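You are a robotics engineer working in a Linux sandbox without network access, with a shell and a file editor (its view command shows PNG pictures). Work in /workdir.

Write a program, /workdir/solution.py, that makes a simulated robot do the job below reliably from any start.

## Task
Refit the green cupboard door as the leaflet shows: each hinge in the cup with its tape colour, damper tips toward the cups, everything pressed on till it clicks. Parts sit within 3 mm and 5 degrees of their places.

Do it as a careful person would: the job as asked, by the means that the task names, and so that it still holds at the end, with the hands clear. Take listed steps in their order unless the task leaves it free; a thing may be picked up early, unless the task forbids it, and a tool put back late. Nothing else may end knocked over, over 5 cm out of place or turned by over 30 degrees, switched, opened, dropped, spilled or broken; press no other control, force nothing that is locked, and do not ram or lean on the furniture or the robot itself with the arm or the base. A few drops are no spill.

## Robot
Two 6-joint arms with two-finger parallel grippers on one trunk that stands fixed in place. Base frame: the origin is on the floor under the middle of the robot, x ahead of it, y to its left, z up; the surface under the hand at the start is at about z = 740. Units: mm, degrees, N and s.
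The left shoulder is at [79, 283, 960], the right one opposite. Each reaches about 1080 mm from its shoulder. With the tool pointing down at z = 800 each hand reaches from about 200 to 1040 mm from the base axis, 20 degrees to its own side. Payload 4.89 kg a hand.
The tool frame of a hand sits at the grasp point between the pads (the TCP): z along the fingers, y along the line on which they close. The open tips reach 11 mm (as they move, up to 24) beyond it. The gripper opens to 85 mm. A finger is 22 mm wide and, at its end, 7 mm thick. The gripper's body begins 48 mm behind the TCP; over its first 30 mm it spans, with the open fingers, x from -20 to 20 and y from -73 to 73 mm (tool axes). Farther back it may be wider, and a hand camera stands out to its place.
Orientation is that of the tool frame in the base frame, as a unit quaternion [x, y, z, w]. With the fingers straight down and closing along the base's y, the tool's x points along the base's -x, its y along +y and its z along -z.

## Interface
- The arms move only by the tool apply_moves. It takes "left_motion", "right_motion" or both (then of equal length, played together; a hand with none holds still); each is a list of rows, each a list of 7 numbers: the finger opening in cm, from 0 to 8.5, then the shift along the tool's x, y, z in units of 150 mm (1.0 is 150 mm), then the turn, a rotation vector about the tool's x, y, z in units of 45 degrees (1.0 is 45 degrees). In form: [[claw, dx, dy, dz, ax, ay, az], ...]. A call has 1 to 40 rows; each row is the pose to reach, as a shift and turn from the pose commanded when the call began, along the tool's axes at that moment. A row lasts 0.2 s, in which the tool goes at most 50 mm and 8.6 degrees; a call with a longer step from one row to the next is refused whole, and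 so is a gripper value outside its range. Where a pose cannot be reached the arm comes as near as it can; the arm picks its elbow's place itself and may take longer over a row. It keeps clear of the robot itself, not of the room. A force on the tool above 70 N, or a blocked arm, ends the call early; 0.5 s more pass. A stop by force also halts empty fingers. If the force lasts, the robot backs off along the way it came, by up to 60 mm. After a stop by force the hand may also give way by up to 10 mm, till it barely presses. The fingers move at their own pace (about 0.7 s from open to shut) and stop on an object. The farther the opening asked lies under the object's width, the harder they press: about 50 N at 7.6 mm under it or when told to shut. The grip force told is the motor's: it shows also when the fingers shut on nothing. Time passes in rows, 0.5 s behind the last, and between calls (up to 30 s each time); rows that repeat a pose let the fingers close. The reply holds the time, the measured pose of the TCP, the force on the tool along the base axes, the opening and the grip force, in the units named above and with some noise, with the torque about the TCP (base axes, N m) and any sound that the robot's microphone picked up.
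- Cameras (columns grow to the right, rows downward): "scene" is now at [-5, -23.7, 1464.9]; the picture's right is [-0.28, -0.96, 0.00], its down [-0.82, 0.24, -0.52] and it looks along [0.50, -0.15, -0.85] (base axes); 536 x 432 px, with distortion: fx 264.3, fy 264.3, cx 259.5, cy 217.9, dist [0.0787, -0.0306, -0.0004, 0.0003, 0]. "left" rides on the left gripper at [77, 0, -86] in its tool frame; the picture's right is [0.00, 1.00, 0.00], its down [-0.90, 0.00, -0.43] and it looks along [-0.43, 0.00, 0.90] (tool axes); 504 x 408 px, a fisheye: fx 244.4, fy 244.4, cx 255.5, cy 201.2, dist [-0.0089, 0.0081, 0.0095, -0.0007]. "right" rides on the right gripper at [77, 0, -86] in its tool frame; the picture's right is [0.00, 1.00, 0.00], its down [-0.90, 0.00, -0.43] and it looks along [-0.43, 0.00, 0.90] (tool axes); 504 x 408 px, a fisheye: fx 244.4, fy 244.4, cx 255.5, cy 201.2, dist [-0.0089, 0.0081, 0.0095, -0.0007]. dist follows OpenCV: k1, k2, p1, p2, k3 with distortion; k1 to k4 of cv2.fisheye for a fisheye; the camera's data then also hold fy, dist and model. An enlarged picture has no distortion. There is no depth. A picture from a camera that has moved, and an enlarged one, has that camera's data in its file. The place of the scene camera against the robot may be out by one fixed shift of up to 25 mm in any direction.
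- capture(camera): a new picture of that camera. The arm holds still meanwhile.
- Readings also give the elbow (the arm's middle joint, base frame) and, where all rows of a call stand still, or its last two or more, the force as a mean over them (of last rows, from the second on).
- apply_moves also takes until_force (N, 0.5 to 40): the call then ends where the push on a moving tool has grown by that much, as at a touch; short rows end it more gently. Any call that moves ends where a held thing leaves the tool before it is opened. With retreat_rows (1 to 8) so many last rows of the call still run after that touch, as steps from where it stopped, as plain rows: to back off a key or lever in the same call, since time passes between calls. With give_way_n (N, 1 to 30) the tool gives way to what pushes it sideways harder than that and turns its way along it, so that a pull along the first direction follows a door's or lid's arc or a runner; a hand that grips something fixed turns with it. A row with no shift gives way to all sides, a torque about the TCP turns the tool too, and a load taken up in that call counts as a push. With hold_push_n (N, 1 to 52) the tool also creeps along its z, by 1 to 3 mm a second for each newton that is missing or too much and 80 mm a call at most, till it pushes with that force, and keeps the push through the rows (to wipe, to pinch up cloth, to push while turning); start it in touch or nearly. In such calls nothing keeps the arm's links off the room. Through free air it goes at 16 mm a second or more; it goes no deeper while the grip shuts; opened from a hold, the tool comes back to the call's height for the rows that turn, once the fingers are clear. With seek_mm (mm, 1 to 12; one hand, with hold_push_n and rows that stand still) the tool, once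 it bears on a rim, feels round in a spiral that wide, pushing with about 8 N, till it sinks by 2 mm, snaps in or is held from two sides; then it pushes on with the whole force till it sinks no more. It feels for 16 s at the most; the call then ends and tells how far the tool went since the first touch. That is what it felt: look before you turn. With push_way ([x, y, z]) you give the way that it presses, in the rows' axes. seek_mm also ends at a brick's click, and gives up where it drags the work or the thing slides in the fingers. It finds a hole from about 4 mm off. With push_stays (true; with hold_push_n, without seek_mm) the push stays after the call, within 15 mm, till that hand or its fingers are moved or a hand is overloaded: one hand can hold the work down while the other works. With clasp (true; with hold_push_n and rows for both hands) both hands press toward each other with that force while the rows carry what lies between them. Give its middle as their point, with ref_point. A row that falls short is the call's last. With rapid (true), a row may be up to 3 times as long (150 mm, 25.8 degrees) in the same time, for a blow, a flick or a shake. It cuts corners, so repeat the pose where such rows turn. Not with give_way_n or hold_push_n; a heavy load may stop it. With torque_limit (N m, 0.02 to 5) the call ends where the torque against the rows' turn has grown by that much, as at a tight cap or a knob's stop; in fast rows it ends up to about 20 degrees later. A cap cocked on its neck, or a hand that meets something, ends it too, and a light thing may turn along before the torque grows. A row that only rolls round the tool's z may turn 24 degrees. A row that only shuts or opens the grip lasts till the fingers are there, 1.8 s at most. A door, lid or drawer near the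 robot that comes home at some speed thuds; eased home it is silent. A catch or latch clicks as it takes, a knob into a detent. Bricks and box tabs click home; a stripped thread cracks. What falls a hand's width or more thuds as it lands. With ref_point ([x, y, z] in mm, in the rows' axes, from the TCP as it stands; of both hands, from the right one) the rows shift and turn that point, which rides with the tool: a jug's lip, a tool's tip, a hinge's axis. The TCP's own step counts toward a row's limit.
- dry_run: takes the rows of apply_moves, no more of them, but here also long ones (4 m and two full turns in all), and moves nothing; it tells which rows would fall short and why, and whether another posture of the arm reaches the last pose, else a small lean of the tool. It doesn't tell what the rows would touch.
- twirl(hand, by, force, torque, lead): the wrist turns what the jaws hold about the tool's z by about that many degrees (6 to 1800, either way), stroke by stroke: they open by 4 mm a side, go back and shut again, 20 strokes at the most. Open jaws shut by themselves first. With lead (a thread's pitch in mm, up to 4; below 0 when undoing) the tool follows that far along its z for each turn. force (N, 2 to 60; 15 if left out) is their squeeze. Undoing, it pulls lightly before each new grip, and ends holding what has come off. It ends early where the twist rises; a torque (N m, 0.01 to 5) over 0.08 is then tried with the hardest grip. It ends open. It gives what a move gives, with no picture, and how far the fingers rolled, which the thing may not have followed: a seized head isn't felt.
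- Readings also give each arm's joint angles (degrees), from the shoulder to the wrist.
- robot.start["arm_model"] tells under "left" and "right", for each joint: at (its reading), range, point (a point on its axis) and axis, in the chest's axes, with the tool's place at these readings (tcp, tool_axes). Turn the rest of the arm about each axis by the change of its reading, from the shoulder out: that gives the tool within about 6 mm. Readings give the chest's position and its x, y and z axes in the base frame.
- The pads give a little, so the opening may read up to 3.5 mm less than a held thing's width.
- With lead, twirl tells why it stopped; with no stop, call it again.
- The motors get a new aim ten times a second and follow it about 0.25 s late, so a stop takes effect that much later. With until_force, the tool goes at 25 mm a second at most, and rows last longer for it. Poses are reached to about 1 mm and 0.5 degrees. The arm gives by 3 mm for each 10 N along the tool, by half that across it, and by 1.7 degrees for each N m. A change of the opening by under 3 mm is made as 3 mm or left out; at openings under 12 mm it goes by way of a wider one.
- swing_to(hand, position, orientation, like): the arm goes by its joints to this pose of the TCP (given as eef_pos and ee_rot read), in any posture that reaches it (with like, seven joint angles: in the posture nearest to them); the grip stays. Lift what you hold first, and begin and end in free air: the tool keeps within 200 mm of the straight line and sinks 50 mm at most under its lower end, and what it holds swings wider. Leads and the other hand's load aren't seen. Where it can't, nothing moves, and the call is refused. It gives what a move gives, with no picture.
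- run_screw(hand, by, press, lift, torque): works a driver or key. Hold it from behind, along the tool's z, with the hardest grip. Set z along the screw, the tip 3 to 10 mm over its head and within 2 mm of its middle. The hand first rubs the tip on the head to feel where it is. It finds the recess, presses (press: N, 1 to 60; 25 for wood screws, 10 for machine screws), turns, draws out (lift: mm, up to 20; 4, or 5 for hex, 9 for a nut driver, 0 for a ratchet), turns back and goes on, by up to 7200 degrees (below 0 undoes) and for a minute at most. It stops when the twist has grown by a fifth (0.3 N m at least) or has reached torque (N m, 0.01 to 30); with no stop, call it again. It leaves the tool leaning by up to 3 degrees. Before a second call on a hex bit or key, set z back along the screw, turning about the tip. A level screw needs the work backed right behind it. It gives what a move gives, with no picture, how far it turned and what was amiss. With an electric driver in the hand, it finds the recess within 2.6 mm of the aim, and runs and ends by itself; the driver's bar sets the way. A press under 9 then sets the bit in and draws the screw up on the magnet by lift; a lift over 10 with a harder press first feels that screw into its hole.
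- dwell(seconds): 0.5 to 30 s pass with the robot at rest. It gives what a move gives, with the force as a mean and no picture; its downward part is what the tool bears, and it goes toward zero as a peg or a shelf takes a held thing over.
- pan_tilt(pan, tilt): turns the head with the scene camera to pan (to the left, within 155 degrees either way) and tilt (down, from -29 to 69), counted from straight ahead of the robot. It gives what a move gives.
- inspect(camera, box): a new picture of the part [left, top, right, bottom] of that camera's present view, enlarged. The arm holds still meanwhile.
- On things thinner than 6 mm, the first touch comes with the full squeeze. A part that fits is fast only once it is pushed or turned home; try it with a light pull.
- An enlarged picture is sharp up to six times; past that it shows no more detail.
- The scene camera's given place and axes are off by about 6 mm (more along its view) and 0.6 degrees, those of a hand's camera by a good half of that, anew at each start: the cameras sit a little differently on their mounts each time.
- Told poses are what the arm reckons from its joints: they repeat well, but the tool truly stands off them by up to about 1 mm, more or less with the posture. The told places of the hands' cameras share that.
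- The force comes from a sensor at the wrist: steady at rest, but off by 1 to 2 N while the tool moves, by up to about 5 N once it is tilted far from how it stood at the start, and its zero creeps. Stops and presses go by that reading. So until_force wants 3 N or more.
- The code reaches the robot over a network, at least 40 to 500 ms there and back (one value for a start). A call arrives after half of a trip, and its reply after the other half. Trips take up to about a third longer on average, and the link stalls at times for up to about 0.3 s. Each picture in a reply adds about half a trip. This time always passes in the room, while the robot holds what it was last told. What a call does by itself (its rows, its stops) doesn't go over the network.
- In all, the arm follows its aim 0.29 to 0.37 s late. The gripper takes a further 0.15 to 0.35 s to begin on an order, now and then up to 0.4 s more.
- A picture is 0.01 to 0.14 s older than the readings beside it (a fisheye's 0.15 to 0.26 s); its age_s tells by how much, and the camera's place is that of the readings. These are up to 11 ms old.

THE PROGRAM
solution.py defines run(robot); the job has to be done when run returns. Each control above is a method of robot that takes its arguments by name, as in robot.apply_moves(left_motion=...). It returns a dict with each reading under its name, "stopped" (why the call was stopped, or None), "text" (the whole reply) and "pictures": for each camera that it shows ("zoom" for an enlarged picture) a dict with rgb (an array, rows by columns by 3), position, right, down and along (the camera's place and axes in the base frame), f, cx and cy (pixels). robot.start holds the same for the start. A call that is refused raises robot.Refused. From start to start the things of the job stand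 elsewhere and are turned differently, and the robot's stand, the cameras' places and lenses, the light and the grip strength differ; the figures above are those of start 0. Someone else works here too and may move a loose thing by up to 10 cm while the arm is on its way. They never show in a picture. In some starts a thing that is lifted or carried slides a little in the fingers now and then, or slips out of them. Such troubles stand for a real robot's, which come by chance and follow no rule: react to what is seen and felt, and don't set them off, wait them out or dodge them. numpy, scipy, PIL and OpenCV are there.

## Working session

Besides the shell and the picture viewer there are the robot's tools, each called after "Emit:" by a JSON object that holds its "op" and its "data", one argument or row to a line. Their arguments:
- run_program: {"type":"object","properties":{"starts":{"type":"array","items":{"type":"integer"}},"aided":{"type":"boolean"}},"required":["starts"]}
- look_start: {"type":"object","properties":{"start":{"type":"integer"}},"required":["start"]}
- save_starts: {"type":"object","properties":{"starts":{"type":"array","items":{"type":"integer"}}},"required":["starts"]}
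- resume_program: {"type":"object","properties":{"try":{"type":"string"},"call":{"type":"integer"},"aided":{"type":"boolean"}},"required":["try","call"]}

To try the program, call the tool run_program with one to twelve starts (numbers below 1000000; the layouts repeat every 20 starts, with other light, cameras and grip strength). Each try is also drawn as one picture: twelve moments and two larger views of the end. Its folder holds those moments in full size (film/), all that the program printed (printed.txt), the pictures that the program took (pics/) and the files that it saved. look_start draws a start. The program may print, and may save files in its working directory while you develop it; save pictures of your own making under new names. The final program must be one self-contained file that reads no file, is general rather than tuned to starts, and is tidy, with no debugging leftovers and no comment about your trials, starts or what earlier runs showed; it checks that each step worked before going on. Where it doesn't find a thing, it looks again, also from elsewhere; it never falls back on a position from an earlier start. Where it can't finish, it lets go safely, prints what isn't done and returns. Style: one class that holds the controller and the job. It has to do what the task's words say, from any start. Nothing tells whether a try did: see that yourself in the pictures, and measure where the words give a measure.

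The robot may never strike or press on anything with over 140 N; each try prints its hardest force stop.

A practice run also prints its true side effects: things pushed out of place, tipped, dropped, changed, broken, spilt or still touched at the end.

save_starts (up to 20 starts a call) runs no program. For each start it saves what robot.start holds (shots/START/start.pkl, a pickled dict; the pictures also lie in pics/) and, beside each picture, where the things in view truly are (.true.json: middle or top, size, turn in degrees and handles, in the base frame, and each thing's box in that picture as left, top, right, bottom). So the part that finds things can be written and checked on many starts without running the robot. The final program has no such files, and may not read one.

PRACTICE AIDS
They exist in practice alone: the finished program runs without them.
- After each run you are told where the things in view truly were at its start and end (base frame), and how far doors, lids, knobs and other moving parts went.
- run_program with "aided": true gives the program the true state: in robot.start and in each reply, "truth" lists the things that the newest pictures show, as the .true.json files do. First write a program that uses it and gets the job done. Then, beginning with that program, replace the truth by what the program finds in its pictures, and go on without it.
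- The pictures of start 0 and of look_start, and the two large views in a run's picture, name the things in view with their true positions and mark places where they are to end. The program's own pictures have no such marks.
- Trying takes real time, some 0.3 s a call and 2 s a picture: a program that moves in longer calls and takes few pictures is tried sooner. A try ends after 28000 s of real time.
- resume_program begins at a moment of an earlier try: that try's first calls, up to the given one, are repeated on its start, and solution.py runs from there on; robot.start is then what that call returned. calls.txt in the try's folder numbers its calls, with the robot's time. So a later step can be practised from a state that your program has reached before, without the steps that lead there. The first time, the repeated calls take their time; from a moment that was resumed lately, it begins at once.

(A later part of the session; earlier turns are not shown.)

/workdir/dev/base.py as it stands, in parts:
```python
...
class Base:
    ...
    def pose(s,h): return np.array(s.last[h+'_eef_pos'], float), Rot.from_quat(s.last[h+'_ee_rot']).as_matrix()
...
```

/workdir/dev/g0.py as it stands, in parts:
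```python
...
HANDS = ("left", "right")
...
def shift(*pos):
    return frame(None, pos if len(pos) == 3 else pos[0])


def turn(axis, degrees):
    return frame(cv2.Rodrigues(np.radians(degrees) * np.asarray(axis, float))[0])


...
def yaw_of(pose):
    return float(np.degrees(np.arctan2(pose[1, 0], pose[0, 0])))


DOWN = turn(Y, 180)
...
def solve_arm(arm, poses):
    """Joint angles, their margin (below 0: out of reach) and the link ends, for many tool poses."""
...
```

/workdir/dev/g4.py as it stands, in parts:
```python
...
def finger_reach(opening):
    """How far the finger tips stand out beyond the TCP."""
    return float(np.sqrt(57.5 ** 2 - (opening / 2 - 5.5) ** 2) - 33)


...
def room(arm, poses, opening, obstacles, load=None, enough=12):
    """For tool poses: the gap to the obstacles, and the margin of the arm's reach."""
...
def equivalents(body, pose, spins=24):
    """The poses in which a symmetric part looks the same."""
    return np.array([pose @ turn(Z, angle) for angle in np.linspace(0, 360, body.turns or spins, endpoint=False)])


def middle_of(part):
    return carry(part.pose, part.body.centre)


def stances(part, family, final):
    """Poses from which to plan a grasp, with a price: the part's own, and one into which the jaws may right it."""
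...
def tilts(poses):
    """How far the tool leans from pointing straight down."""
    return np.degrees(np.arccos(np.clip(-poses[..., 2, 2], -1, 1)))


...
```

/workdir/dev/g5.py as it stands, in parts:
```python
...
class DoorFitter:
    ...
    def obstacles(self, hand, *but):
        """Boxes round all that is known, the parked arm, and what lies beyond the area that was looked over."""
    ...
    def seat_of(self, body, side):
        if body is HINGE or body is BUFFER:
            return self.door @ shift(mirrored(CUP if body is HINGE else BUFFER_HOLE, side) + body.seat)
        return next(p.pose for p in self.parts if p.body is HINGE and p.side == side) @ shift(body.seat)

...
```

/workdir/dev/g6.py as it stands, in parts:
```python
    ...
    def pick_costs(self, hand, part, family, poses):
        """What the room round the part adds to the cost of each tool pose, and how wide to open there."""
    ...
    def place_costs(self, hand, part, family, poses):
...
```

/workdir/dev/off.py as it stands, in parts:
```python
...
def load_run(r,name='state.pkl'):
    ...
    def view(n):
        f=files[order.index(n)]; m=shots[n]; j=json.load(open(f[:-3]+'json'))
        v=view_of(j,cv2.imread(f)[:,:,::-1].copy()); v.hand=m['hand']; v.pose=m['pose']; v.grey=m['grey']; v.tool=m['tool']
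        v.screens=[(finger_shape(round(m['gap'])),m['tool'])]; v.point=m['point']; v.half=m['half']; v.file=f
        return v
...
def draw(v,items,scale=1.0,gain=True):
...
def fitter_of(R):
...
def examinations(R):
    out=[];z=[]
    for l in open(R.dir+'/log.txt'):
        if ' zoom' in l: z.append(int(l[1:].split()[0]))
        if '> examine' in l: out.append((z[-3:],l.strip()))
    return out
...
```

```bash
cd /workdir; cat dev/g0.py dev/g2.py dev/dbg.py dev/off.py dev/e6.py dev/e8.py
```

```text
"""Refits the cupboard door: hinges, flange covers, dampers, arm covers and buffers."""
import contextlib
import functools
import itertools
import re
from types import SimpleNamespace as Record

import cv2
import numpy as np
from scipy import ndimage
from scipy.spatial.transform import Rotation

HANDS = ("left", "right")
X, Y, Z = np.eye(3)


# ---------------------------------------------------------------- rigid motions

def unit(v):
    v = np.asarray(v, float)
    return v / (np.linalg.norm(v, axis=-1, keepdims=True) + 1e-12)


def frame(rot=None, pos=(0, 0, 0)):
    out = np.eye(4)
    if rot is not None:
        out[:3, :3] = rot
    out[:3, 3] = pos
    return out


def shift(*pos):
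    return frame(None, pos if len(pos) == 3 else pos[0])


def turn(axis, degrees):
    return frame(cv2.Rodrigues(np.radians(degrees) * np.asarray(axis, float))[0])


def twist(v):
    """The motion with shift v[:3] (mm) and rotation vector v[3:] (radians)."""
    return frame(cv2.Rodrigues(np.asarray(v[3:], float))[0], v[:3])


def untwist(pose):
    return np.r_[pose[:3, 3], Rotation.from_matrix(pose[:3, :3]).as_rotvec()]


def inverse(pose):
    return frame(pose[:3, :3].T, -pose[:3, :3].T @ pose[:3, 3])


def carry(pose, points):
    return np.asarray(points, float) @ pose[:3, :3].T + pose[:3, 3]


def angle_between(a, b):
    return float(np.degrees(np.arccos(np.clip(unit(a) @ unit(b), -1, 1))))


def apart(a, b):
    """Distance and angle between two poses."""
    v = untwist(inverse(a) @ b)
    return float(np.linalg.norm(v[:3])), float(np.degrees(np.linalg.norm(v[3:])))


def yaw_of(pose):
    return float(np.degrees(np.arctan2(pose[1, 0], pose[0, 0])))


DOWN = turn(Y, 180)


# ---------------------------------------------------------------- arm kinematics

def arm_geometry(start, hand):
    """Link lengths and joint ranges of one arm, from the robot's own model."""
    model = start["arm_model"][hand]
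    point, axis = np.array(model["point"]), np.array(model["axis"])
    across, tool_z = axis[1], np.array(model["tool_axes"])[2]
    flat = lambda v: np.linalg.norm(v - across * (v @ across))
    return Record(
        base=point[0] + start["chest position"], side=-np.sign(axis[0][2]),
        offset=(point[5] - point[0]) @ across, upper=flat(point[3] - point[1]),
        fore=flat(point[4] - point[3]), wrist=abs((point[6] - point[5]) @ axis[5]),
        tool=(np.array(model["tcp"]) - point[5]) @ tool_z,
        range=np.delete(np.array(model["range"]), 2, axis=0), barred=[])


def solve_arm(arm, poses):
    """Joint angles, their margin (below 0: out of reach) and the link ends, for many tool poses."""
    poses = np.asarray(poses).reshape(-1, 4, 4)
    tool_x, tool_z = poses[:, :3, 0], poses[:, :3, 2]
    centre = poses[:, :3, 3] - arm.tool * tool_z - arm.base
    radius = np.hypot(centre[:, 0], centre[:, 1])
    heading = np.arctan2(centre[:, 1], centre[:, 0]) - np.arcsin(np.clip(arm.offset / radius, -1, 1))
    out = np.stack([np.cos(heading), np.sin(heading), 0 * heading], 1)
    across = np.cross(Z, out)
    wrist_axis = unit(np.cross(tool_z, across))
    wrist = centre - arm.wrist * wrist_axis
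    u, h = (wrist * out).sum(1), wrist[:, 2]
    span = np.hypot(u, h)
    bend = np.arccos(np.clip((span ** 2 - arm.upper ** 2 - arm.fore ** 2) / (2 * arm.upper * arm.fore), -1, 1))
    lift = np.arctan2(u, h) - np.arctan2(arm.fore * np.sin(bend), arm.upper + arm.fore * np.cos(bend))
    pitch = np.arctan2(wrist_axis[:, 2], (wrist_axis * out).sum(1))
    swivel = np.arccos(np.clip(-arm.side * (tool_z * across).sum(1), -1, 1))
    roll = arm.side * np.arctan2((np.cross(wrist_axis, tool_x) * tool_z).sum(1), -(wrist_axis * tool_x).sum(1))
    joints = np.degrees(np.stack([-arm.side * heading, lift, bend, lift + bend + pitch, swivel, roll], 1))
    margin = np.minimum(joints - arm.range[:, 0], arm.range[:, 1] - joints).min(1)
    margin = np.min([margin, (radius - abs(arm.offset)) / 4 - 4, joints[:, 2] - 14, 160 - joints[:, 2],
                     joints[:, 4] - 14, 166 - joints[:, 4], joints[:, 1] + 43, (centre[:, 0] - 150) / 2], axis=0)
    elbow = arm.upper * (np.sin(lift)[:, None] * out + np.cos(lift)[:, None] * Z)
    links = np.stack([elbow, wrist - arm.offset * across, wrist, centre], 1) + arm.base
    return joints, margin, links


# ---------------------------------------------------------------- the things of the job

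SIDES = (1, -1)
DOOR_HEIGHT = 31.0
CUP, DOWEL, BUFFER_HOLE = np.array([87.5, 105, 0]), np.array([-9.5, 23.5, 0]), np.array([-88, 150, 0])


def mirrored(point, side):
    return point * [1, side, 1]


def door_shape():
    """Origin in the middle of the top face; the cups lie toward +x."""
    marks = [disc(mirrored(CUP, s), 17.75) for s in SIDES]
    marks += [disc(mirrored(CUP, s) + mirrored(DOWEL, t), 4.47, 1.5) for s in SIDES for t in SIDES]
    marks += [disc(mirrored(BUFFER_HOLE, s), 3.47, 1.3) for s in SIDES]
    return shape([box((-110, 110), (-180, 180), (-19, 0), 0, 4)], marks)


def jig_shape():
    """The rail and the stops round the door, in the door's frame."""
    solids, screws = [box((140, 170), (-125, 125), (-DOOR_HEIGHT, 4), 1, 4)], []
    for s in SIDES:
        solids.append(box((-30, 30), (s * 181.2, s * 193.1), (-DOOR_HEIGHT, -7.6), 1, 4))
        screws.append(disc((155, s * 60, 4.3), 3.8))
        for t in SIDES:
            solids.append(box((t * 111.2, t * 123), (s * 128, s * 168), (-19, -7.6), 1, 4))
            solids.append(box((t * 80, t * 123.2), (s * 120, s * 172.5), (-DOOR_HEIGHT, -19), 1, 4))
            screws.append(disc((t * 18.2, s * 187.2, -7.3), 3.7))
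    return shape(solids, screws)


def board_shape():
    return shape([box((-150, 150), (-55, 55), (0, 10), 0, 4), box((106, 117), (-20, 20), (10, 25), 0.8, 3)],
                 [disc((-125, 0, 10), 3.6)])


def leaflet_shape():
    """Origin in the middle of the front foot; the sheet leans back toward +x."""
    return shape([placed(box((0, 1), (-210, 210), (0, 300), 0, 4), turn(Y, 28)),
                  box((0, 193), (-210, 210), (0, 1), 0, 4)])


def hinge_shape():
    """Origin in the middle of the cup, level with the door's face; the arm lies toward +x."""
    solids = [lathe((0, 0, 0), Z, [(-11.3, 17.3), (0, 17.3)]), lathe((0, 0, 0), Z, [(0, 18.6), (0.45, 18.6)]),
              box((-18, -3), (-31, 31), (0, 1.6), 0.3), box((2.75, 12), (-7.4, 7.4), (0, 11.7), 1.2),
              box((9.2, 109.7), (-9.1, 9.1), (3.4, 19.4), 1.55), box((86.2, 104.9), (-9.25, 9.25), (3.25, 19.55), 1.55)]
    solids += [lathe(mirrored(DOWEL, s), Z, [(-9, 3.75), (0, 3.75)]) for s in SIDES]
    solids += [box((x - 0.73, x + 0.73), (-7.9, 7.9), (18.4, 20.35), 0.3) for x in (18.05, 51.1, 82.15)]
    return shape(solids, [disc((x, 0, 19.4), 3.55, 1.5) for x in (59.6, 73.6)], name="hinge", turns=1)


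def legs(length, inner, outer, height):
    return [box((-length, length), (s * inner, s * outer), (0, height), 0.4) for s in SIDES]


def flange_cover_shape():
    return shape([box((-11.5, 11.5), (-35, 35), (2.9, 10.65), 1.55), *legs(11, 31.5, 35, 2.9)],
                 name="flange cover", turns=2)


def damper_shape():
    tip = lathe((0, 0, 18), X, [(-26.05, 2.6), (-25.15, 3.5), (-14.5, 3.5)], 1.5)
    return shape([box((-14.5, 14.5), (-12.5, 12.5), (10.1, 24.1), 1.6), tip, *legs(14.5, 9.5, 12.55, 10.1)],
                 name="damper", turns=1)


def arm_cover_shape():
    return shape([box((-13.45, 13.45), (-12.45, 12.45), (10.05, 13.35), 1.27), *legs(13.45, 9.55, 12.55, 10.05)],
                 name="arm cover", turns=2)


def buffer_shape():
    return shape([lathe((0, 0, 0), Z, [(0, 7), (8.9, 7), (10.9, 4.96)], 1.4),
                  lathe((0, 0, 0), Z, [(-7.24, 1.75), (-6.04, 3), (0, 3)], 1.4)], name="buffer", turns=0)


DOOR, JIG, BOARD, LEAFLET = door_shape(), jig_shape(), board_shape(), leaflet_shape()
TABLE = shape([box((0, 900), (-1400, 0), (-25, 0), 0, 4.5)])
KINDS = HINGE, FLANGE_COVER, DAMPER, ARM_COVER, BUFFER = (
    hinge_shape(), flange_cover_shape(), damper_shape(), arm_cover_shape(), buffer_shape())


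import pickle, time, traceback
np.set_printoptions(precision=2, suppress=True, linewidth=200)
class Spy:
    def __init__(s, robot):
        s._r=robot; s.start=robot.start; s.Refused=robot.Refused; s.n=0; s.log=open('log.txt','w'); s.t0=time.time()
    def __getattr__(s, name):
        f=getattr(s._r,name)
        def call(**kw):
            try: r=f(**kw)
            except s.Refused as e:
                print('   REFUSED',name,e,file=s.log,flush=True); raise
            s.n+=1
            if name=='dry_run':
                if 'short' in r['text']: print('#%d dry'%s.n,len(list(kw.values())[0]),r['text'][:130],file=s.log,flush=True)
            elif name!='inspect' and name!='capture':
                h='left' if 'left_motion' in kw or kw.get('hand')=='left' else 'right'
                opts={k:v for k,v in kw.items() if 'motion' not in k and k!='push_way'}
                m=kw.get(h+'_motion')
                extra=[l for l in r['text'].split('\n') if not l.startswith(('left_','right_','time_s','chest','head pan','left joints allow','right joints allow','stopped in row'))]
                print('#%d t%.0f %s %s rows%s w%s'%(s.n,r['time_s'],name[:5],h[0],m and len(m),m and round(m[-1][0]*10)),opts or '',np.array(r[h+'_eef_pos']),'F',np.array(r[h+'_ft_force']),'gap',r[h+'_finger_gap'],r[h+'_grasp_force'],(r['stopped'] or '').replace('the force on the tool changed by as much as was asked; the commanded pose now lies on the row\'s line, as far along as the tool got','TOUCH'),' / '.join(extra)[:200],file=s.log,flush=True)
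            return r
        return call
def fmt(w):
    if isinstance(w,(float,np.floating)): return '%.2f'%w
    if isinstance(w,(tuple,list)): return '('+' '.join(map(fmt,w))+')'
    return str(w)
class Dev(DoorFitter):
    def plan(s,part,goals,final):
        p=super().plan(part,goals,final)
        if p.cost<np.inf: p.ptilt=tilts(part.pose@p.pick)
        return p
    def advance(s,body,side):
        while s.lost: s.search_near(s.lost.pop())
        s.dump(f'state{s.robot.n}.pkl',False); s.note('STATE',s.robot.n)
        return super().advance(body,side)
    def note(s,*w): print('  >',*map(fmt,w),'[%ds]'%(time.time()-s.robot.t0),file=s.robot.log,flush=True)
    def zoom(s,hand,point,half):
        v=super().zoom(hand,point,half)
        s.__dict__.setdefault('shots',{})[s.robot.n]=dict(hand=hand,pose=v.pose,told=v.told,tool=s.tool(hand),grey=v.grey,point=point,half=half,gap=s.reply[hand+'_finger_gap'])
        print('#%d zoom'%s.robot.n,np.array(point),round(half),file=s.robot.log,flush=True)
        return v
    def dump(s,name='state.pkl',shots=True):
        d={k:v for k,v in vars(s).items() if k not in('robot','lenses','reply','parts','held','lost','grip')}
        d['parts']=[{**vars(p),'body':p.body.name} for p in s.parts]
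        d['tools']={h:s.tool(h) for h in HANDS}; d['held']=[i for i,p in enumerate(s.parts) if p is s.held]; d['n']=s.robot.n
        if not shots: d.pop('shots',None)
        pickle.dump(d,open(name,'wb'))
    def restore(s,path):
        d=pickle.load(open(path,'rb')); body={b.name:b for b in KINDS}
        d['parts']=[Record(**{**p,'body':body[p['body']]}) for p in d['parts']]
        d['held']=d['parts'][d['held'][0]] if d['held'] else None
        d.pop('shots',None); d.pop('n'); d.pop('arms'); d.pop('lost',None); vars(s).update(d)
def show_plan(p):
    if p.cost==np.inf: return 'none'
    return 'cost %.2f %s w%.0f open%.0f tilt %.0f/%.0f tip %s'%(p.cost,p.hand[0],p.family.width,p.opening,p.ptilt,tilts(p.goal@p.grasp),carry(p.grasp,(0,0,finger_reach(p.family.width))).round(1))
def resumed(robot,run,name='state.pkl'):
    import json
    old=pickle.load(open('/workdir/shots/0/start.pkl','rb'))
    class R:
        Refused=robot.Refused
        def __getattr__(s,n): return getattr(robot,n)
    r=R(); r.start={**old,**robot.start,'pictures':old['pictures']}
    e=Dev(Spy(r)); e.restore(f'/workdir/runs/{run}/{name}')
    first=sorted(__import__('glob').glob('/workdir/runs/*_'+run.split('_')[1]+'/pics/000_left.json'))[0]
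    e.lenses={h:{**json.load(open(first.replace('left',h))),'rgb':old['pictures'][h]['rgb']} for h in HANDS}
    return e
# offline access to a run made with the Dev class
import pickle,glob,sys,json,time,os
sys.path.insert(0,'/workdir/dev')
from mont import mont
np.set_printoptions(precision=2,suppress=True,linewidth=170)
BODY={b.name:b for b in KINDS}
def rundir(r):
    return r if '/' in str(r) else sorted(glob.glob(f'/workdir/runs/*{r}'))[-1]
def load_run(r,name='state.pkl'):
    r=rundir(r); d=pickle.load(open(f'{r}/{name}','rb'))
    files=sorted(glob.glob(f'{r}/pics/*_zoom.png'),key=lambda f:int(f.split('/')[-1].split('_')[0]))
    shots=d.get("shots",{}); order=sorted(shots); files=files[len(files)-len(order):] if order else files
    def view(n):
        f=files[order.index(n)]; m=shots[n]; j=json.load(open(f[:-3]+'json'))
        v=view_of(j,cv2.imread(f)[:,:,::-1].copy()); v.hand=m['hand']; v.pose=m['pose']; v.grey=m['grey']; v.tool=m['tool']
        v.screens=[(finger_shape(round(m['gap'])),m['tool'])]; v.point=m['point']; v.half=m['half']; v.file=f
        return v
    return Record(d=d,view=view,shots=shots,dir=r)
def draw(v,items,scale=1.0,gain=True):
    im=v.rgb[:,:,::-1].copy()
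    if gain: im=(255*(im/255.)**0.7).astype(np.uint8)
    im=cv2.resize(im,None,fx=scale,fy=scale,interpolation=cv2.INTER_CUBIC)
    for body,pose in items:
        T=inverse(v.pose)@pose
        i,p,soft=visible_edges(body,inverse(T)[:3,3])
        for q,s in zip((project(v,carry(T,p))+.5)*scale-.5,soft):
            if abs(q).max()<5000: cv2.circle(im,(int(q[0]*16),int(q[1]*16)),16,(0,255,255) if s else (0,0,255),-1,cv2.LINE_AA,4)
    return im
def deg(T): return untwist(T)*[1,1,1,57.296,57.296,57.296]
def fitter_of(R):
    if not hasattr(HINGE,'lies'):
        for b in KINDS: prepare_search(b)
        prepare_handling()
    class Off(DoorFitter):
        def plan(s,part,goals,final):
            p=super().plan(part,goals,final)
            if p.cost<np.inf: p.ptilt=tilts(part.pose@p.pick)
            return p
    e=Off.__new__(Off); vars(e).update(R.d)
    for a in e.arms.values(): vars(a).setdefault('barred',[])
    e.parts=[Record(**{**p,'body':BODY[p['body']]}) for p in R.d['parts']]
    e.held=e.parts[R.d['held'][0]] if R.d['held'] else None
    return e
def examinations(R):
    out=[];z=[]
    for l in open(R.dir+'/log.txt'):
        if ' zoom' in l: z.append(int(l[1:].split()[0]))
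        if '> examine' in l: out.append((z[-3:],l.strip()))
    return out
def show_plan(p):
    if p.cost==np.inf: return 'none'
    return 'cost %.2f %s w%.0f open%.0f tilt %.0f/%.0f tip %s'%(p.cost,p.hand[0],p.family.width,p.opening,getattr(p,'ptilt',-1),tilts(p.goal@p.grasp),carry(p.grasp,(0,0,finger_reach(p.family.width))).round(1))
def run(robot):
    e=resumed(robot,'010_start20')
    try: e.fit_all()
    except Exception: print(traceback.format_exc()[-600:])
    e.dump()
def run(robot):
    e=Dev(Spy(robot))
    try: e.run()
    except Exception: print(traceback.format_exc()[-600:])
    e.dump(); print('real',round(time.time()-e.robot.t0),'cpu',round(time.process_time()))
```

```bash
cd /workdir; dev/sum 018 | cut -c1-330 | uniq -c | cut -c5-; ls runs/018_start21 | head -40
```

```text
  1 018_start21 dry 0 seek 0 searches 1 staged ['damper 1', 'damper 1', 'buffer -1'] aside ['flange cover'] maxcost 1.02
  1       TROUBLE there is no way to grip the buffer [1745s]
  1       TROUBLE there is no way to grip the buffer [1766s]
  1       TROUBLE there is no way to grip the buffer [1787s]
  1       TROUBLE there is no way to grip the buffer [1808s]
  1       TROUBLE there is no way to grip the buffer [1829s]
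  1       TROUBLE there is no way to grip the buffer [1853s]
  1       TROUBLE there is no way to grip the buffer [1877s]
  1       TROUBLE there is no way to grip the buffer [1900s]
  1       TROUBLE there is no way to grip the buffer [1928s]
  1       TROUBLE there is no way to grip the buffer [1950s]
  1       TROUBLE there is no way to grip the buffer [1973s]
  1       TROUBLE there is no way to grip the buffer [1996s]
  1       TROUBLE there is no way to grip the buffer [2019s]
  1 018_start23 dry 0 seek 1 searches 1 staged ['arm cover -1', 'buffer -1'] aside [] maxcost 2.08
  1       TROUBLE the arm cover no longer lies where it was seen [1290s]
  1       TROUBLE there is no room for the finger tips [1831s]
  1       TROUBLE there is no room for the finger tips [1932s]
  1       TROUBLE there is no room for the finger tips [2012s]
  1       TROUBLE there is no room for the finger tips [2085s]
  1       TROUBLE there is no room for the finger tips [2203s]
  1       TROUBLE there is no room for the finger tips [2315s]
  1       TROUBLE there is no room for the finger tips [2392s]
  1       TROUBLE there is no room for the finger tips [2467s]
  1       TROUBLE there is no room for the finger tips [2576s]
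  1       TROUBLE there is no room for the finger tips [2678s]
  1       TROUBLE there is no room for the finger tips [2780s]
  1       TROUBLE there is no room for the finger tips [2873s]
  1       TROUBLE there is no room for the finger tips [2968s]
  1 018_start24 dry 0 seek 0 searches 1 staged ['arm cover -1'] aside [] maxcost 2.04
  1       TROUBLE the buffer no longer lies where it was seen [1929s]
  1 018_start26 dry 0 seek 2 searches 1 staged [] aside ['damper', 'flange cover'] maxcost 1.67
  1 018_start29 dry 0 seek 0 searches 1 staged ['damper -1', 'damper -1'] aside ['flange cover'] maxcost 2.14
  1       TROUBLE the buffer no longer lies where it was seen [1788s]
  1 018_start30 dry 0 seek 0 searches 1 staged [] aside ['flange cover'] maxcost 2.56
  1       TROUBLE there is no way to grip the buffer [2001s]
  1       TROUBLE there is no way to grip the buffer [2045s]
  1       TROUBLE there is no way to grip the buffer [2076s]
  1       TROUBLE there is no way to grip the buffer [2104s]
  1       TROUBLE there is no way to grip the buffer [2133s]
  1       TROUBLE there is no way to grip the buffer [2163s]
  1       TROUBLE there is no way to grip the buffer [2194s]
  1       TROUBLE there is no way to grip the buffer [2221s]
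  1       TROUBLE there is no way to grip the buffer [2251s]
  1       TROUBLE there is no way to grip the buffer [2284s]
  1       TROUBLE there is no way to grip the buffer [2317s]
  1       TROUBLE there is no way to grip the buffer [2350s]
  1       TROUBLE there is no way to grip the buffer [2380s]
  1       TROUBLE there is no way to grip the buffer [2406s]
  1 018_start31 dry 0 seek 1 searches 1 staged ['damper -1', 'damper -1', 'buffer -1'] aside [] maxcost 2.23
  1 018_start32 dry 0 seek 0 searches 2 staged [] aside ['damper'] maxcost 1.48
  1       TROUBLE there is no way to grip the buffer [1898s]
  1       TROUBLE there is no way to grip the buffer [1936s]
  1       TROUBLE there is no way to grip the buffer [1966s]
  1       TROUBLE there is no way to grip the buffer [1992s]
  1       TROUBLE there is no way to grip the buffer [2024s]
  1       TROUBLE there is no way to grip the buffer [2054s]
  1       TROUBLE there is no way to grip the buffer [2082s]
  1       TROUBLE there is no way to grip the buffer [2108s]
  1       TROUBLE there is no way to grip the buffer [2136s]
  1       TROUBLE there is no way to grip the buffer [2164s]
  1       TROUBLE there is no way to grip the buffer [2193s]
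  1       TROUBLE there is no way to grip the buffer [2220s]
  1       TROUBLE there is no way to grip the buffer [2249s]
  1       TROUBLE there is no way to grip the buffer [2278s]
  1 018_start33 dry 0 seek 0 searches 2 staged ['damper 1', 'buffer -1'] aside ['flange cover'] maxcost 2.42
  1       TROUBLE the right hand did not get there (stopped in row 19 (right hand): the held thing left the tool; the co
  1 018_start34 dry 0 seek 0 searches 1 staged ['damper -1'] aside ['flange cover'] maxcost 2.08
  1       #643 t1168 apply r rows7 w0 {'hold_push_n': 51} [ 287.9 -280.2  805.1] F [-7.2 -4.3 43.1] gap 0.0 41.5  right hand out of reach, approached as far as the arm can: row 2 (row 2: the arm would meet the 
  1 018_start35 dry 0 seek 2 searches 1 staged ['flange cover 1', 'arm cover -1', 'arm cover 1', 'buffer 1', 'buffer -1'] aside [] maxcost 2.84
  1       TROUBLE the flange cover no longer lies where it was seen [1094s]
  1       TROUBLE the damper no longer lies where it was seen [1258s]
  1 018_start36 dry 0 seek 0 searches 1 staged ['damper -1'] aside ['flange cover'] maxcost 2.07
  1       TROUBLE the damper no longer lies where it was seen [1076s]
calls.txt
film
film.png
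log.txt
pics
printed.txt
solution.py
state.pkl
state197.pkl
state233.pkl
state255.pkl
state294.pkl
state336.pkl
state375.pkl
state412.pkl
state435.pkl
state457.pkl
state497.pkl
state533.pkl
state573.pkl
state596.pkl
state605.pkl
state614.pkl
state623.pkl
state632.pkl
state641.pkl
state650.pkl
state659.pkl
state668.pkl
state677.pkl
state686.pkl
state695.pkl
state704.pkl
```

```bash
cd /workdir; grep -n "out of reach" runs/018_start34/log.txt | cut -c1-420; grep -v zoom runs/018_start34/log.txt | sed -n '/^#630/,/^#650/p' | cut -c1-200; ls runs/018_start30/film; for s in 21 23 30 32; do grep '^  >' runs/018_start$s/log.txt | grep -E 'STATE|plan buffer' | awk '/plan buffer/{print prev, $0; c++} {prev=$0} c>3{exit}' | cut -c1-170; echo; done
```

```text
695:#643 t1168 apply r rows7 w0 {'hold_push_n': 51} [ 287.9 -280.2  805.1] F [-7.2 -4.3 43.1] gap 0.0 41.5  right hand out of reach, approached as far as the arm can: row 2 (row 2: the arm would meet the robot's body; short by 0.0 mm and 0.0 degrees)
00_0s.png
01_44s.png
02_84s.png
03_139s.png
04_244s.png
05_386s.png
06_541s.png
07_745s.png
08_919s.png
09_1134s.png
10_1325s.png
11_1596s.png
  > STATE 573 [1673s]   > plan buffer -1 False cost 0.01 r w18 open30 tilt 0/0 tip [-4.  -0.   1.8] [1676s]
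  > STATE 596 [1743s]   > plan buffer -1 True none [1745s]
  > STATE 605 [1763s]   > plan buffer -1 True none [1766s]
  > STATE 614 [1785s]   > plan buffer -1 True none [1787s]

  > STATE 547 [1652s]   > plan buffer -1 False cost 0.27 r w14 open26 tilt 18/18 tip [-0.9  0.  11.1] [1653s]
  > STATE 570 [1717s]   > plan buffer -1 True cost 2.08 r w14 open26 tilt 18/72 tip [-2.7  0.   9.9] [1719s]
  > STATE 601 [1862s]   > plan buffer -1 True cost 0.50 r w14 open26 tilt 20/20 tip [-6.5 -0.   4.2] [1862s]
  > STATE 631 [1952s]   > plan buffer -1 True cost 0.50 r w14 open26 tilt 20/20 tip [-6.5  0.   4.2] [1954s]

  > STATE 540 [1859s]   > plan buffer 1 True cost 2.56 l w14 open26 tilt 16/76 tip [-2.6  0.  10. ] [1863s]
  > STATE 576 [1996s]   > plan buffer -1 True none [2001s]
  > STATE 587 [2041s]   > plan buffer -1 True none [2045s]
  > STATE 596 [2071s]   > plan buffer -1 True none [2076s]

  > STATE 581 [1746s]   > plan buffer -1 True cost 1.48 r w14 open26 tilt 10/80 tip [-2.4  0.  10.2] [1751s]
  > STATE 618 [1891s]   > plan buffer 1 True none [1898s]
  > STATE 627 [1929s]   > plan buffer 1 True none [1936s]
  > STATE 636 [1961s]   > plan buffer 1 True none [1966s]
```

View /workdir/runs/018_start30/film.png

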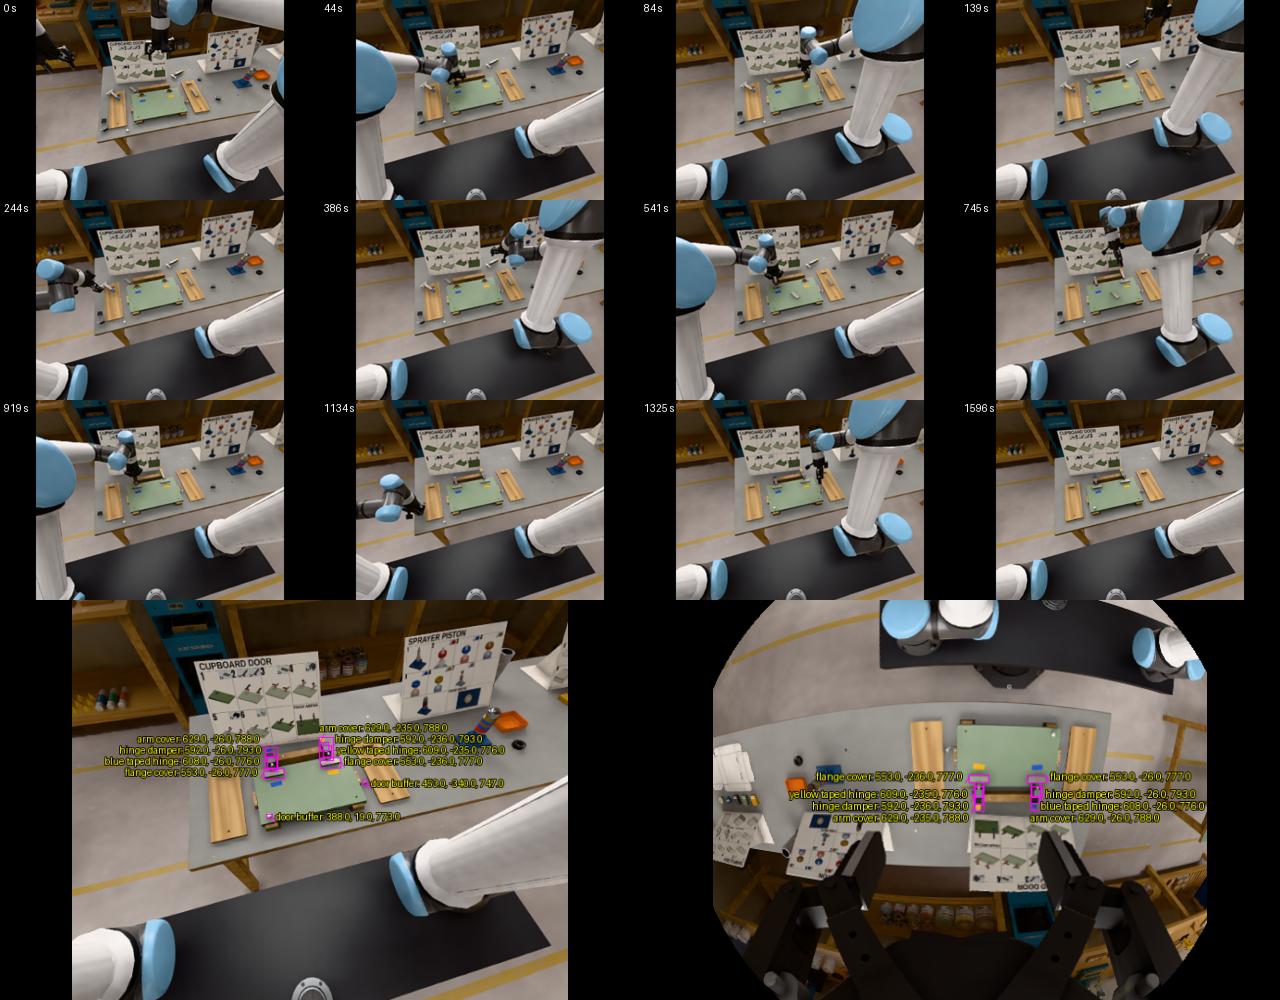

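```bash
cd /workdir; dev/o <<'EOF'
ims=[]
for r,st in (('018_start30','state587.pkl'),('018_start32','state627.pkl')):
    R=load_run(r); S=load_run(r,st); e=fitter_of(S)
    p=[p for p in e.parts if p.body is BUFFER and not p.side][0]
    print(r,middle_of(p),p.pose[:3,2],'door',e.door[:3,3],'rel',middle_of(p)-e.door[:3,3],[ (b[:3,3],yaw_of(b)) for b in e.boards])
    for z,l in examinations(R)[-1:]:
        for n in z: 
            v=R.view(n); ims.append(cv2.resize(draw(v,[(BUFFER,p.pose)]),(420,420)))
cv2.imwrite('/tmp/a.png',np.vstack([np.hstack(ims[:3]),np.hstack(ims[3:])]))
EOF
```

```text
018_start30 [ 454.3  -340.21  747.13] [ 0.7  -0.71  0.01] door [ 476.09 -130.03  770.86] rel [ -21.79 -210.17  -23.73] [(array([505.79, 155.08, 739.89]), 0.04993796989273272), (array([ 505.67, -415.3 ,  739.9 ]), -0.04528937286870593)]
018_start32 [ 388.02 -133.52  745.61] [-0.63 -0.78  0.01] door [ 524.89 -279.91  769.76] rel [-136.87  146.39  -24.15] [(array([572.62,  -7.13, 738.74]), -0.6522872427761365), (array([ 596.75, -590.91,  738.74]), -0.18919258841777764)]
```

View /tmp/a.png

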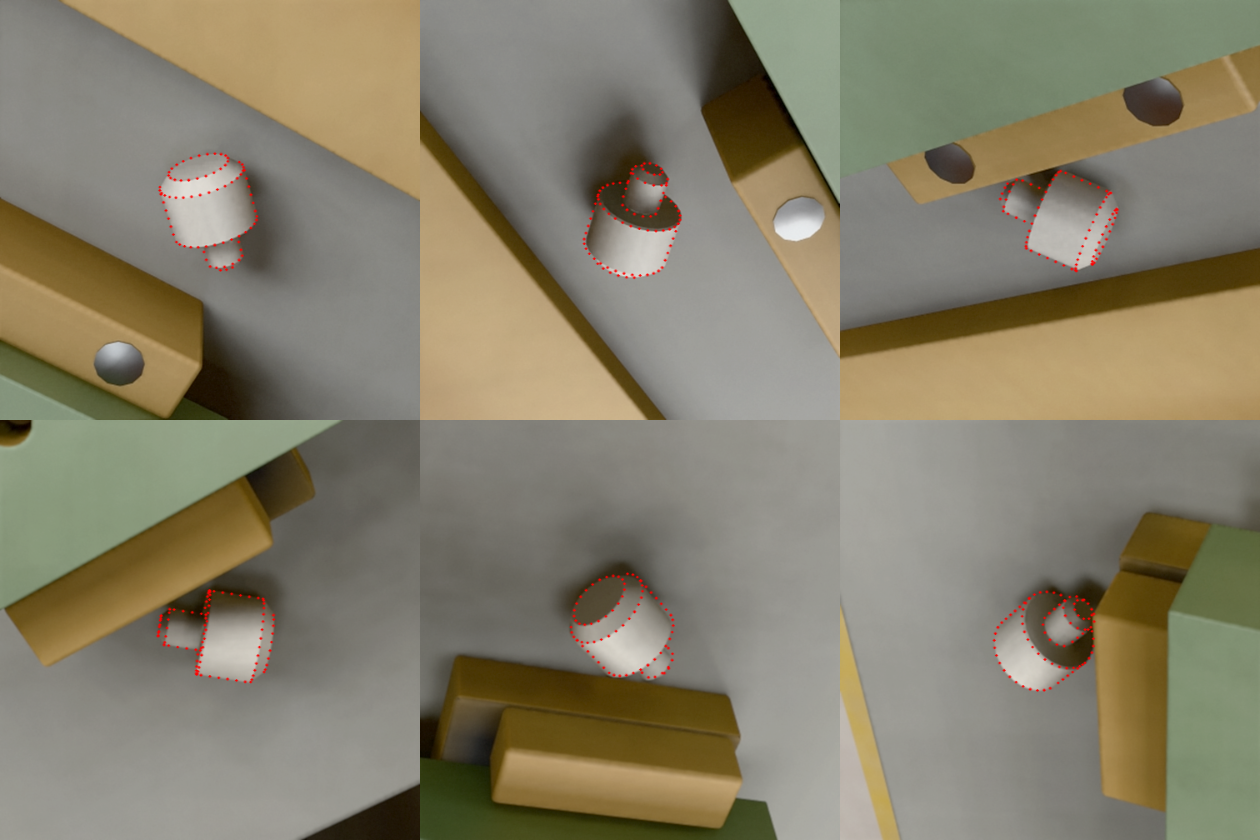

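```bash
cd /workdir; grep -v zoom runs/018_start21/log.txt | sed -n '/STATE 573/,/STATE 605/p' | cut -c1-190; dev/o <<'EOF'
for r,st in (('018_start21','state596.pkl'),('018_start34','state.pkl')):
    S=load_run(r,st); e=fitter_of(S)
    print('door',e.door[:3,3],[(h,len(a.barred),a.base) for h,a in e.arms.items()])
    for p in e.parts:
        if p.body is BUFFER: print(middle_of(p),p.pose[:3,2],p.side)
EOF
grep '^  >' runs/018_start34/log.txt | grep "plan buffer"; grep '^  >' runs/018_start35/log.txt | grep "plan buffer"
```

```text
  > STATE 573 [1673s]
  > plan buffer -1 False cost 0.01 r w18 open30 tilt 0/0 tip [-4.  -0.   1.8] [1676s]
#575 t1026 apply r rows24 w30  [ 422.3 -327.9  815.8] F [-0.3 -0.7  0.2] gap 30.1 0.2  
#576 t1028 apply r rows7 w30  [ 409.2 -339.5  804.2] F [ 0.1 -0.9  0.2] gap 30.1 0.1  
  > confirm buffer 0.82 64.00 [-0.22  0.04 -0.06] 0.01 [1692s]
#579 t1030 apply r rows9 w30 {'until_force': 5} [ 409.1 -338.6  773.3] F [-0.1 -0.7  0. ] gap 30.1 0.0  
#580 t1032 apply r rows6 w30 {'until_force': 4} [ 408.1 -338.4  767.4] F [-0.4 -0.4  0.1] gap 30.1 0.0  
#581 t1035 apply r rows6 w10  [ 407.9 -338.3  767.6] F [ 0.1 -0.8  0.1] gap 17.9 53.4  
#582 t1036 apply r rows6 w10  [ 408.4 -338.4  788.8] F [ 0.1 -0.4 -0.7] gap 17.9 53.8  
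#584 t1040 apply r rows12 w10  [ 350.6 -130.7  820.2] F [-0.3 -1.  -0.1] gap 17.9 53.7  
#585 t1043 apply r rows36 w10 {'until_force': 4} [ 350.6 -130.7  798.6] F [-0.1 -0.5  0.2] gap 17.9 53.5 stopped in row 15 (right hand): TOUCH 
#586 t1046 apply r rows6 w26  [ 350.6 -130.8  798.6] F [-0.4 -0.7  0. ] gap 26.9 0.1  
#587 t1048 apply r rows9 w26  [ 350.8 -130.8  836.3] F [ 0.2 -0.6 -0.2] gap 26.9 0.0  
#589 t1051 apply r rows9 w85  [382.1 -99.5 855.3] F [-1.5 -0.6 -0.2] gap 84.8 0.0  
#592 t1055 apply r rows17 w85  [ 335.1 -147.4  863.4] F [ 0.6 -1.   0.5] gap 84.8 0.1  
#595 t1061 apply r rows26 w85  [ 350.6 -130.9  867.1] F [-0.7 -0.6  0. ] gap 84.8 0.3  
  > examine right [ 349.59 -130.19  777.69] (buffer 0.74 30.11 [ 348.31 -127.93  777.73] 91.31) [1743s]
  > STATE 596 [1743s]
  > plan buffer -1 True none [1745s]
  > TROUBLE there is no way to grip the buffer [1745s]
#598 t1065 apply r rows5 w85  [ 350.5 -128.8  867.2] F [ 0.2 -0.8 -0.2] gap 84.8 0.1  
#601 t1071 apply r rows26 w85  [ 332.7 -145.8  864.2] F [ 0.9 -0.9 -0.2] gap 84.8 0.1  
#604 t1076 apply r rows17 w85  [381.9 -97.6 854.9] F [-1.3  0.  -0.6] gap 84.8 0.0  
  > examine right [ 348.31 -127.93  777.73] (buffer 0.75 31.11 [ 348.13 -127.97  777.43] 90.01) [1763s]
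  > STATE 605 [1763s]
door [ 374.79 -129.8   770.56] [('left', 0, array([ 60. , 419.9, 960. ])), ('right', 0, array([  60. , -420.1,  960. ]))]
[215.23 -61.38 746.52] [-0.74  0.67 -0.01] None
[ 348.31 -127.93  777.73] [ 0.86  0.51 -0.02] None
door [ 374.85 -129.08  771.26] [('left', 0, array([ 60.3, 420. , 960. ])), ('right', 0, array([  60.3, -420. ,  960. ]))]
[ 286.83 -279.16  773.56] [-0.01 -0.    1.  ] -1
[286.78  20.95 773.4 ] [-0. -0.  1.] 1
  > plan buffer 1 True cost 1.97 l w14 open26 tilt 18/72 tip [-2.7  0.   9.9] [1696s]
  > plan buffer -1 True cost 2.08 r w14 open26 tilt 18/72 tip [-2.7  0.   9.9] [1836s]
  > plan buffer 1 False cost 0.01 l w18 open30 tilt 0/0 tip [-4.  -0.   1.8] [1966s]
  > plan buffer 1 True cost 2.63 l w14 open26 tilt 16/76 tip [-2.6  0.  10. ] [2038s]
  > plan buffer -1 False cost 0.34 r w18 open30 tilt 10/10 tip [-2.4 -6.5  1.8] [2159s]
  > plan buffer -1 True cost 2.10 r w14 open26 tilt 18/72 tip [-2.7  0.   9.9] [2230s]
```

```bash
cd /workdir; dev/o <<'EOF'
S=load_run('018_start21','state596.pkl'); e=fitter_of(S)
p=[p for p in e.parts if p.body is BUFFER and middle_of(p)[0]>300][0]
fam=BUFFER.grasps[0]
print(len(fam.poses))
goals=equivalents(BUFFER,e.seat_of(BUFFER,-1)@shift(0,0,2))
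for hand in HANDS:
    leans=tilts(goals[0]@fam.poses)
    ok=(leans<85)&(leans>55)
    places=(goals[:,None]@fam.poses[ok]).reshape(-1,4,4)
    c=e.place_costs(hand,p,fam,places).reshape(24,-1)
    _,m,_=solve_arm(e.arms[hand],places); m=m.reshape(24,-1)
    for L in sorted(set(leans[ok].round())):
        k=leans[ok].round()==L
        print(hand,L,k.sum(),'feasible',np.isfinite(c[:,k]).sum(),'best',c[:,k].min(),'reach',(m[:,k]>2).sum())
    for start,price in stances(p,fam,True):
        picks=start@fam.poses[ok]; pc,_=e.pick_costs(hand,p,fam,picks)
        print('  pick', {L:int(np.isfinite(pc[leans[ok].round()==L]).sum()) for L in sorted(set(leans[ok].round()))}, 'both',(np.isfinite(pc)&np.isfinite(c).any(0)).sum())
EOF
```

```text
6444
left 56.0 136 feasible 80 best 0.0 reach 1224
left 60.0 140 feasible 68 best 0.0 reach 1156
left 64.0 140 feasible 50 best 0.0 reach 1120
left 68.0 140 feasible 0 best inf reach 1120
left 72.0 160 feasible 0 best inf reach 1200
left 76.0 152 feasible 0 best inf reach 988
left 80.0 132 feasible 0 best inf reach 594
left 84.0 132 feasible 0 best inf reach 528
  pick {np.float64(56.0): 10, np.float64(60.0): 12, np.float64(64.0): 10, np.float64(68.0): 10, np.float64(72.0): 22, np.float64(76.0): 22, np.float64(80.0): 24, np.float64(84.0): 30} both 0
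  pick {np.float64(56.0): 0, np.float64(60.0): 2, np.float64(64.0): 2, np.float64(68.0): 2, np.float64(72.0): 6, np.float64(76.0): 4, np.float64(80.0): 6, np.float64(84.0): 10} both 0
  pick {np.float64(56.0): 0, np.float64(60.0): 2, np.float64(64.0): 2, np.float64(68.0): 2, np.float64(72.0): 6, np.float64(76.0): 4, np.float64(80.0): 6, np.float64(84.0): 10} both 0
  pick {np.float64(56.0): 0, np.float64(60.0): 0, np.float64(64.0): 0, np.float64(68.0): 0, np.float64(72.0): 0, np.float64(76.0): 0, np.float64(80.0): 0, np.float64(84.0): 0} both 0
  pick {np.float64(56.0): 0, np.float64(60.0): 0, np.float64(64.0): 0, np.float64(68.0): 0, np.float64(72.0): 0, np.float64(76.0): 0, np.float64(80.0): 0, np.float64(84.0): 0} both 0
right 56.0 136 feasible 158 best 0.0 reach 1564
right 60.0 140 feasible 130 best 0.0 reach 1610
right 64.0 140 feasible 130 best 0.0 reach 1470
right 68.0 140 feasible 38 best 0.0 reach 1610
right 72.0 160 feasible 64 best 0.0 reach 1760
right 76.0 152 feasible 40 best 0.0 reach 1520
right 80.0 132 feasible 0 best inf reach 1122
right 84.0 132 feasible 0 best inf reach 990
  pick {np.float64(56.0): 5, np.float64(60.0): 6, np.float64(64.0): 5, np.float64(68.0): 5, np.float64(72.0): 11, np.float64(76.0): 11, np.float64(80.0): 12, np.float64(84.0): 15} both 0
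  pick {np.float64(56.0): 0, np.float64(60.0): 1, np.float64(64.0): 1, np.float64(68.0): 1, np.float64(72.0): 3, np.float64(76.0): 2, np.float64(80.0): 3, np.float64(84.0): 5} both 0
  pick {np.float64(56.0): 0, np.float64(60.0): 2, np.float64(64.0): 2, np.float64(68.0): 2, np.float64(72.0): 6, np.float64(76.0): 4, np.float64(80.0): 6, np.float64(84.0): 10} both 0
  pick {np.float64(56.0): 0, np.float64(60.0): 0, np.float64(64.0): 0, np.float64(68.0): 0, np.float64(72.0): 0, np.float64(76.0): 0, np.float64(80.0): 0, np.float64(84.0): 0} both 0
  pick {np.float64(56.0): 0, np.float64(60.0): 0, np.float64(64.0): 0, np.float64(68.0): 0, np.float64(72.0): 0, np.float64(76.0): 0, np.float64(80.0): 0, np.float64(84.0): 0} both 0
```

```bash
cd /workdir; grep -v zoom runs/018_start23/log.txt | sed -n '/STATE 570/,/STATE 601/p' | cut -c1-170; dev/o <<'EOF'
S=load_run('018_start23','state601.pkl'); e=fitter_of(S)
print(e.arms['right'].range, e.arms['right'].tool)
e.parts=[p for p in e.parts if p.side]
for pt in ((286,-430,786),(286,-380,786),(286,-330,786),(286,-280,786),(286,-230,786)):
  for hand in HANDS:
    out=[]
    for lean in (0,8,16,24):
        poses=np.array([shift(pt)@turn(Y,lean)@turn(Z,more)@DOWN@shift(0,0,-finger_reach(0)) for more in range(0,360,90)])
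        g,m=room(e.arms[hand],poses,0,e.obstacles(hand),enough=12)
        out.append('%d: g%.0f m%.0f'%(lean,g.max(),m.max()))
    print(pt,hand,out,solve_arm(e.arms[hand],shift(pt)@DOWN@shift(0,0,-24))[0][0])
EOF
```

```text
  > STATE 570 [1717s]
  > plan buffer -1 True cost 2.08 r w14 open26 tilt 18/72 tip [-2.7  0.   9.9] [1719s]
#572 t1065 apply r rows23 w26  [ 343.1 -255.9  838.6] F [ 1.7  1.  -0.1] gap 25.5 0.1  
#573 t1067 apply r rows8 w26  [ 338.8 -252.9  833.9] F [ 1.8  1.  -0.1] gap 25.5 0.1  
  > confirm buffer 0.78 83.00 [-0.08 -0.01 -0.05] 0.01 [1733s]
#576 t1070 apply r rows9 w26 {'until_force': 5} [ 343.6 -261.5  804.1] F [1.7 0.7 0.5] gap 25.5 0.0  
#577 t1072 apply r rows6 w26 {'until_force': 4} [ 344.6 -262.3  798.1] F [1.9 1.3 0.5] gap 25.5 0.1  
#578 t1075 apply r rows6 w6  [ 344.6 -262.3  798.1] F [2.1 1.3 0.5] gap 13.6 30.4  
#579 t1076 apply r rows6 w6  [ 344.2 -262.4  819.5] F [ 2.1  1.6 -0.6] gap 13.6 30.2  
#581 t1083 apply r rows26 w6  [ 287.5 -450.1  805.1] F [-2.5 -1.3 -2.7] gap 13.6 31.0  
  > held 0.84 [ 0.4   0.1  -0.46  0.    0.58  0.  ] [1758s]
  > door 0.89 [1.16 0.31 0.  ] 0.14 [1761s]
#584 t1086 apply r rows5 w6  [ 288.  -449.2  799.8] F [-2.9 -1.3 -1.7] gap 13.6 30.7  
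#585 t1088 apply r rows3 w6  [ 287.8 -449.4  798.9] F [-3.  -2.1 -2.3] gap 13.6 30.2  
  > over [-0.01 -0.29  9.56] [1769s]
#586 t1089 apply r rows15 w6 {'until_force': 7} [ 288.  -449.4  796.3] F [-3.3 -1.5 -2.6] gap 13.6 30.4 stopped in row 5 (right hand): TOUCH 
  > touch [ 0.19 -0.29  6.96] 8 [1772s]
#587 t1108 apply r rows7 w6 {'hold_push_n': 12, 'seek_mm': 4} [ 286.8 -448.9  790.8] F [-0.3  2.6  4.9] gap 13.6 30.0  the right tool went since the first touch: [-0.9, 0
  > seek [-1.53  0.6   1.9 ] 8 [1819s]
#588 t1110 apply r rows6 w22  [ 286.8 -449.   790.9] F [-3.5 -1.4 -3. ] gap 22.8 0.1  
#589 t1113 apply r rows9 w22  [ 286.6 -487.4  800.9] F [-2.9 -1.2 -2.4] gap 22.8 0.0  
  > door 0.96 [0.2  1.28 0.01] 0.07 [1830s]
  > door 0.80 [ 0.32  1.16 -0.03] -0.02 [1831s]
  > offset 0.78 [-0.16 -1.45  2.98] [0.13 1.03 2.85] [1831s]
  > TROUBLE there is no room for the finger tips [1831s]
#593 t1120 apply r rows23 w85  [ 331.5 -433.5  852.2] F [ 0.7 -2.6 -2.3] gap 85.1 0.0  
#596 t1125 apply r rows18 w85  [ 309.4 -431.4  861.4] F [ 1.  -1.5 -1.5] gap 85.1 0.1  
#599 t1131 apply r rows23 w85  [ 309.2 -432.   861.9] F [ 1.  -1.1 -1.3] gap 85.1 0.2  
#600 t1133 apply r rows5 w85  [ 309.2 -431.9  861.8] F [ 0.  -1.7 -1.8] gap 85.1 0.0  
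  > examine right [ 287.73 -431.85  775.58] (buffer 0.58 15.35 [ 287.18 -429.09  774.46] 0.69) [1861s]
  > STATE 601 [1862s]
[[-170.  170.]
 [ -95.  112.]
 [   2.  164.]
 [ -66.  273.]
 [-170.  170.]
 [-175.  175.]] 242.05378
(286, -430, 786) left ['0: g12 m23', '8: g12 m18', '16: g12 m11', '24: g12 m0'] [ 66.35  65.4   37.12 102.52  90.    66.35]
(286, -430, 786) right ['0: g-1 m-3', '8: g-27 m2', '16: g12 m8', '24: g12 m14'] [-38.86 -24.51 163.28 138.77  90.   -38.86]
(286, -380, 786) left ['0: g12 m38', '8: g12 m37', '16: g12 m33', '24: g12 m27'] [ 64.95  56.61  54.61 111.22  90.    64.95]
(286, -380, 786) right ['0: g-1 m-3', '8: g-17 m3', '16: g12 m9', '24: g12 m14'] [-25.68 -23.27 162.87 139.6   90.   -25.68]
(286, -330, 786) left ['0: g12 m38', '8: g12 m51', '16: g12 m47', '24: g12 m43'] [ 63.38  49.8   67.93 117.72  90.    63.38]
(286, -330, 786) right ['0: g-1 m-1', '8: g9 m5', '16: g12 m10', '24: g12 m16'] [-11.7  -18.68 161.11 142.43  90.   -11.7 ]
(286, -280, 786) left ['0: g12 m38', '8: g12 m56', '16: g12 m59', '24: g12 m55'] [ 61.61  43.91  79.2  123.12  90.    61.61]
(286, -280, 786) right ['0: g1 m2', '8: g12 m7', '16: g12 m13', '24: g12 m18'] [  1.53 -12.62 158.06 145.44  90.     1.53]
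(286, -230, 786) left ['0: g12 m38', '8: g12 m56', '16: g12 m63', '24: g12 m57'] [ 59.6   38.58  89.21 127.79  90.    59.6 ]
(286, -230, 786) right ['0: g12 m6', '8: g12 m11', '16: g12 m16', '24: g12 m21'] [ 13.08  -6.48 153.92 147.44  90.    13.08]
```

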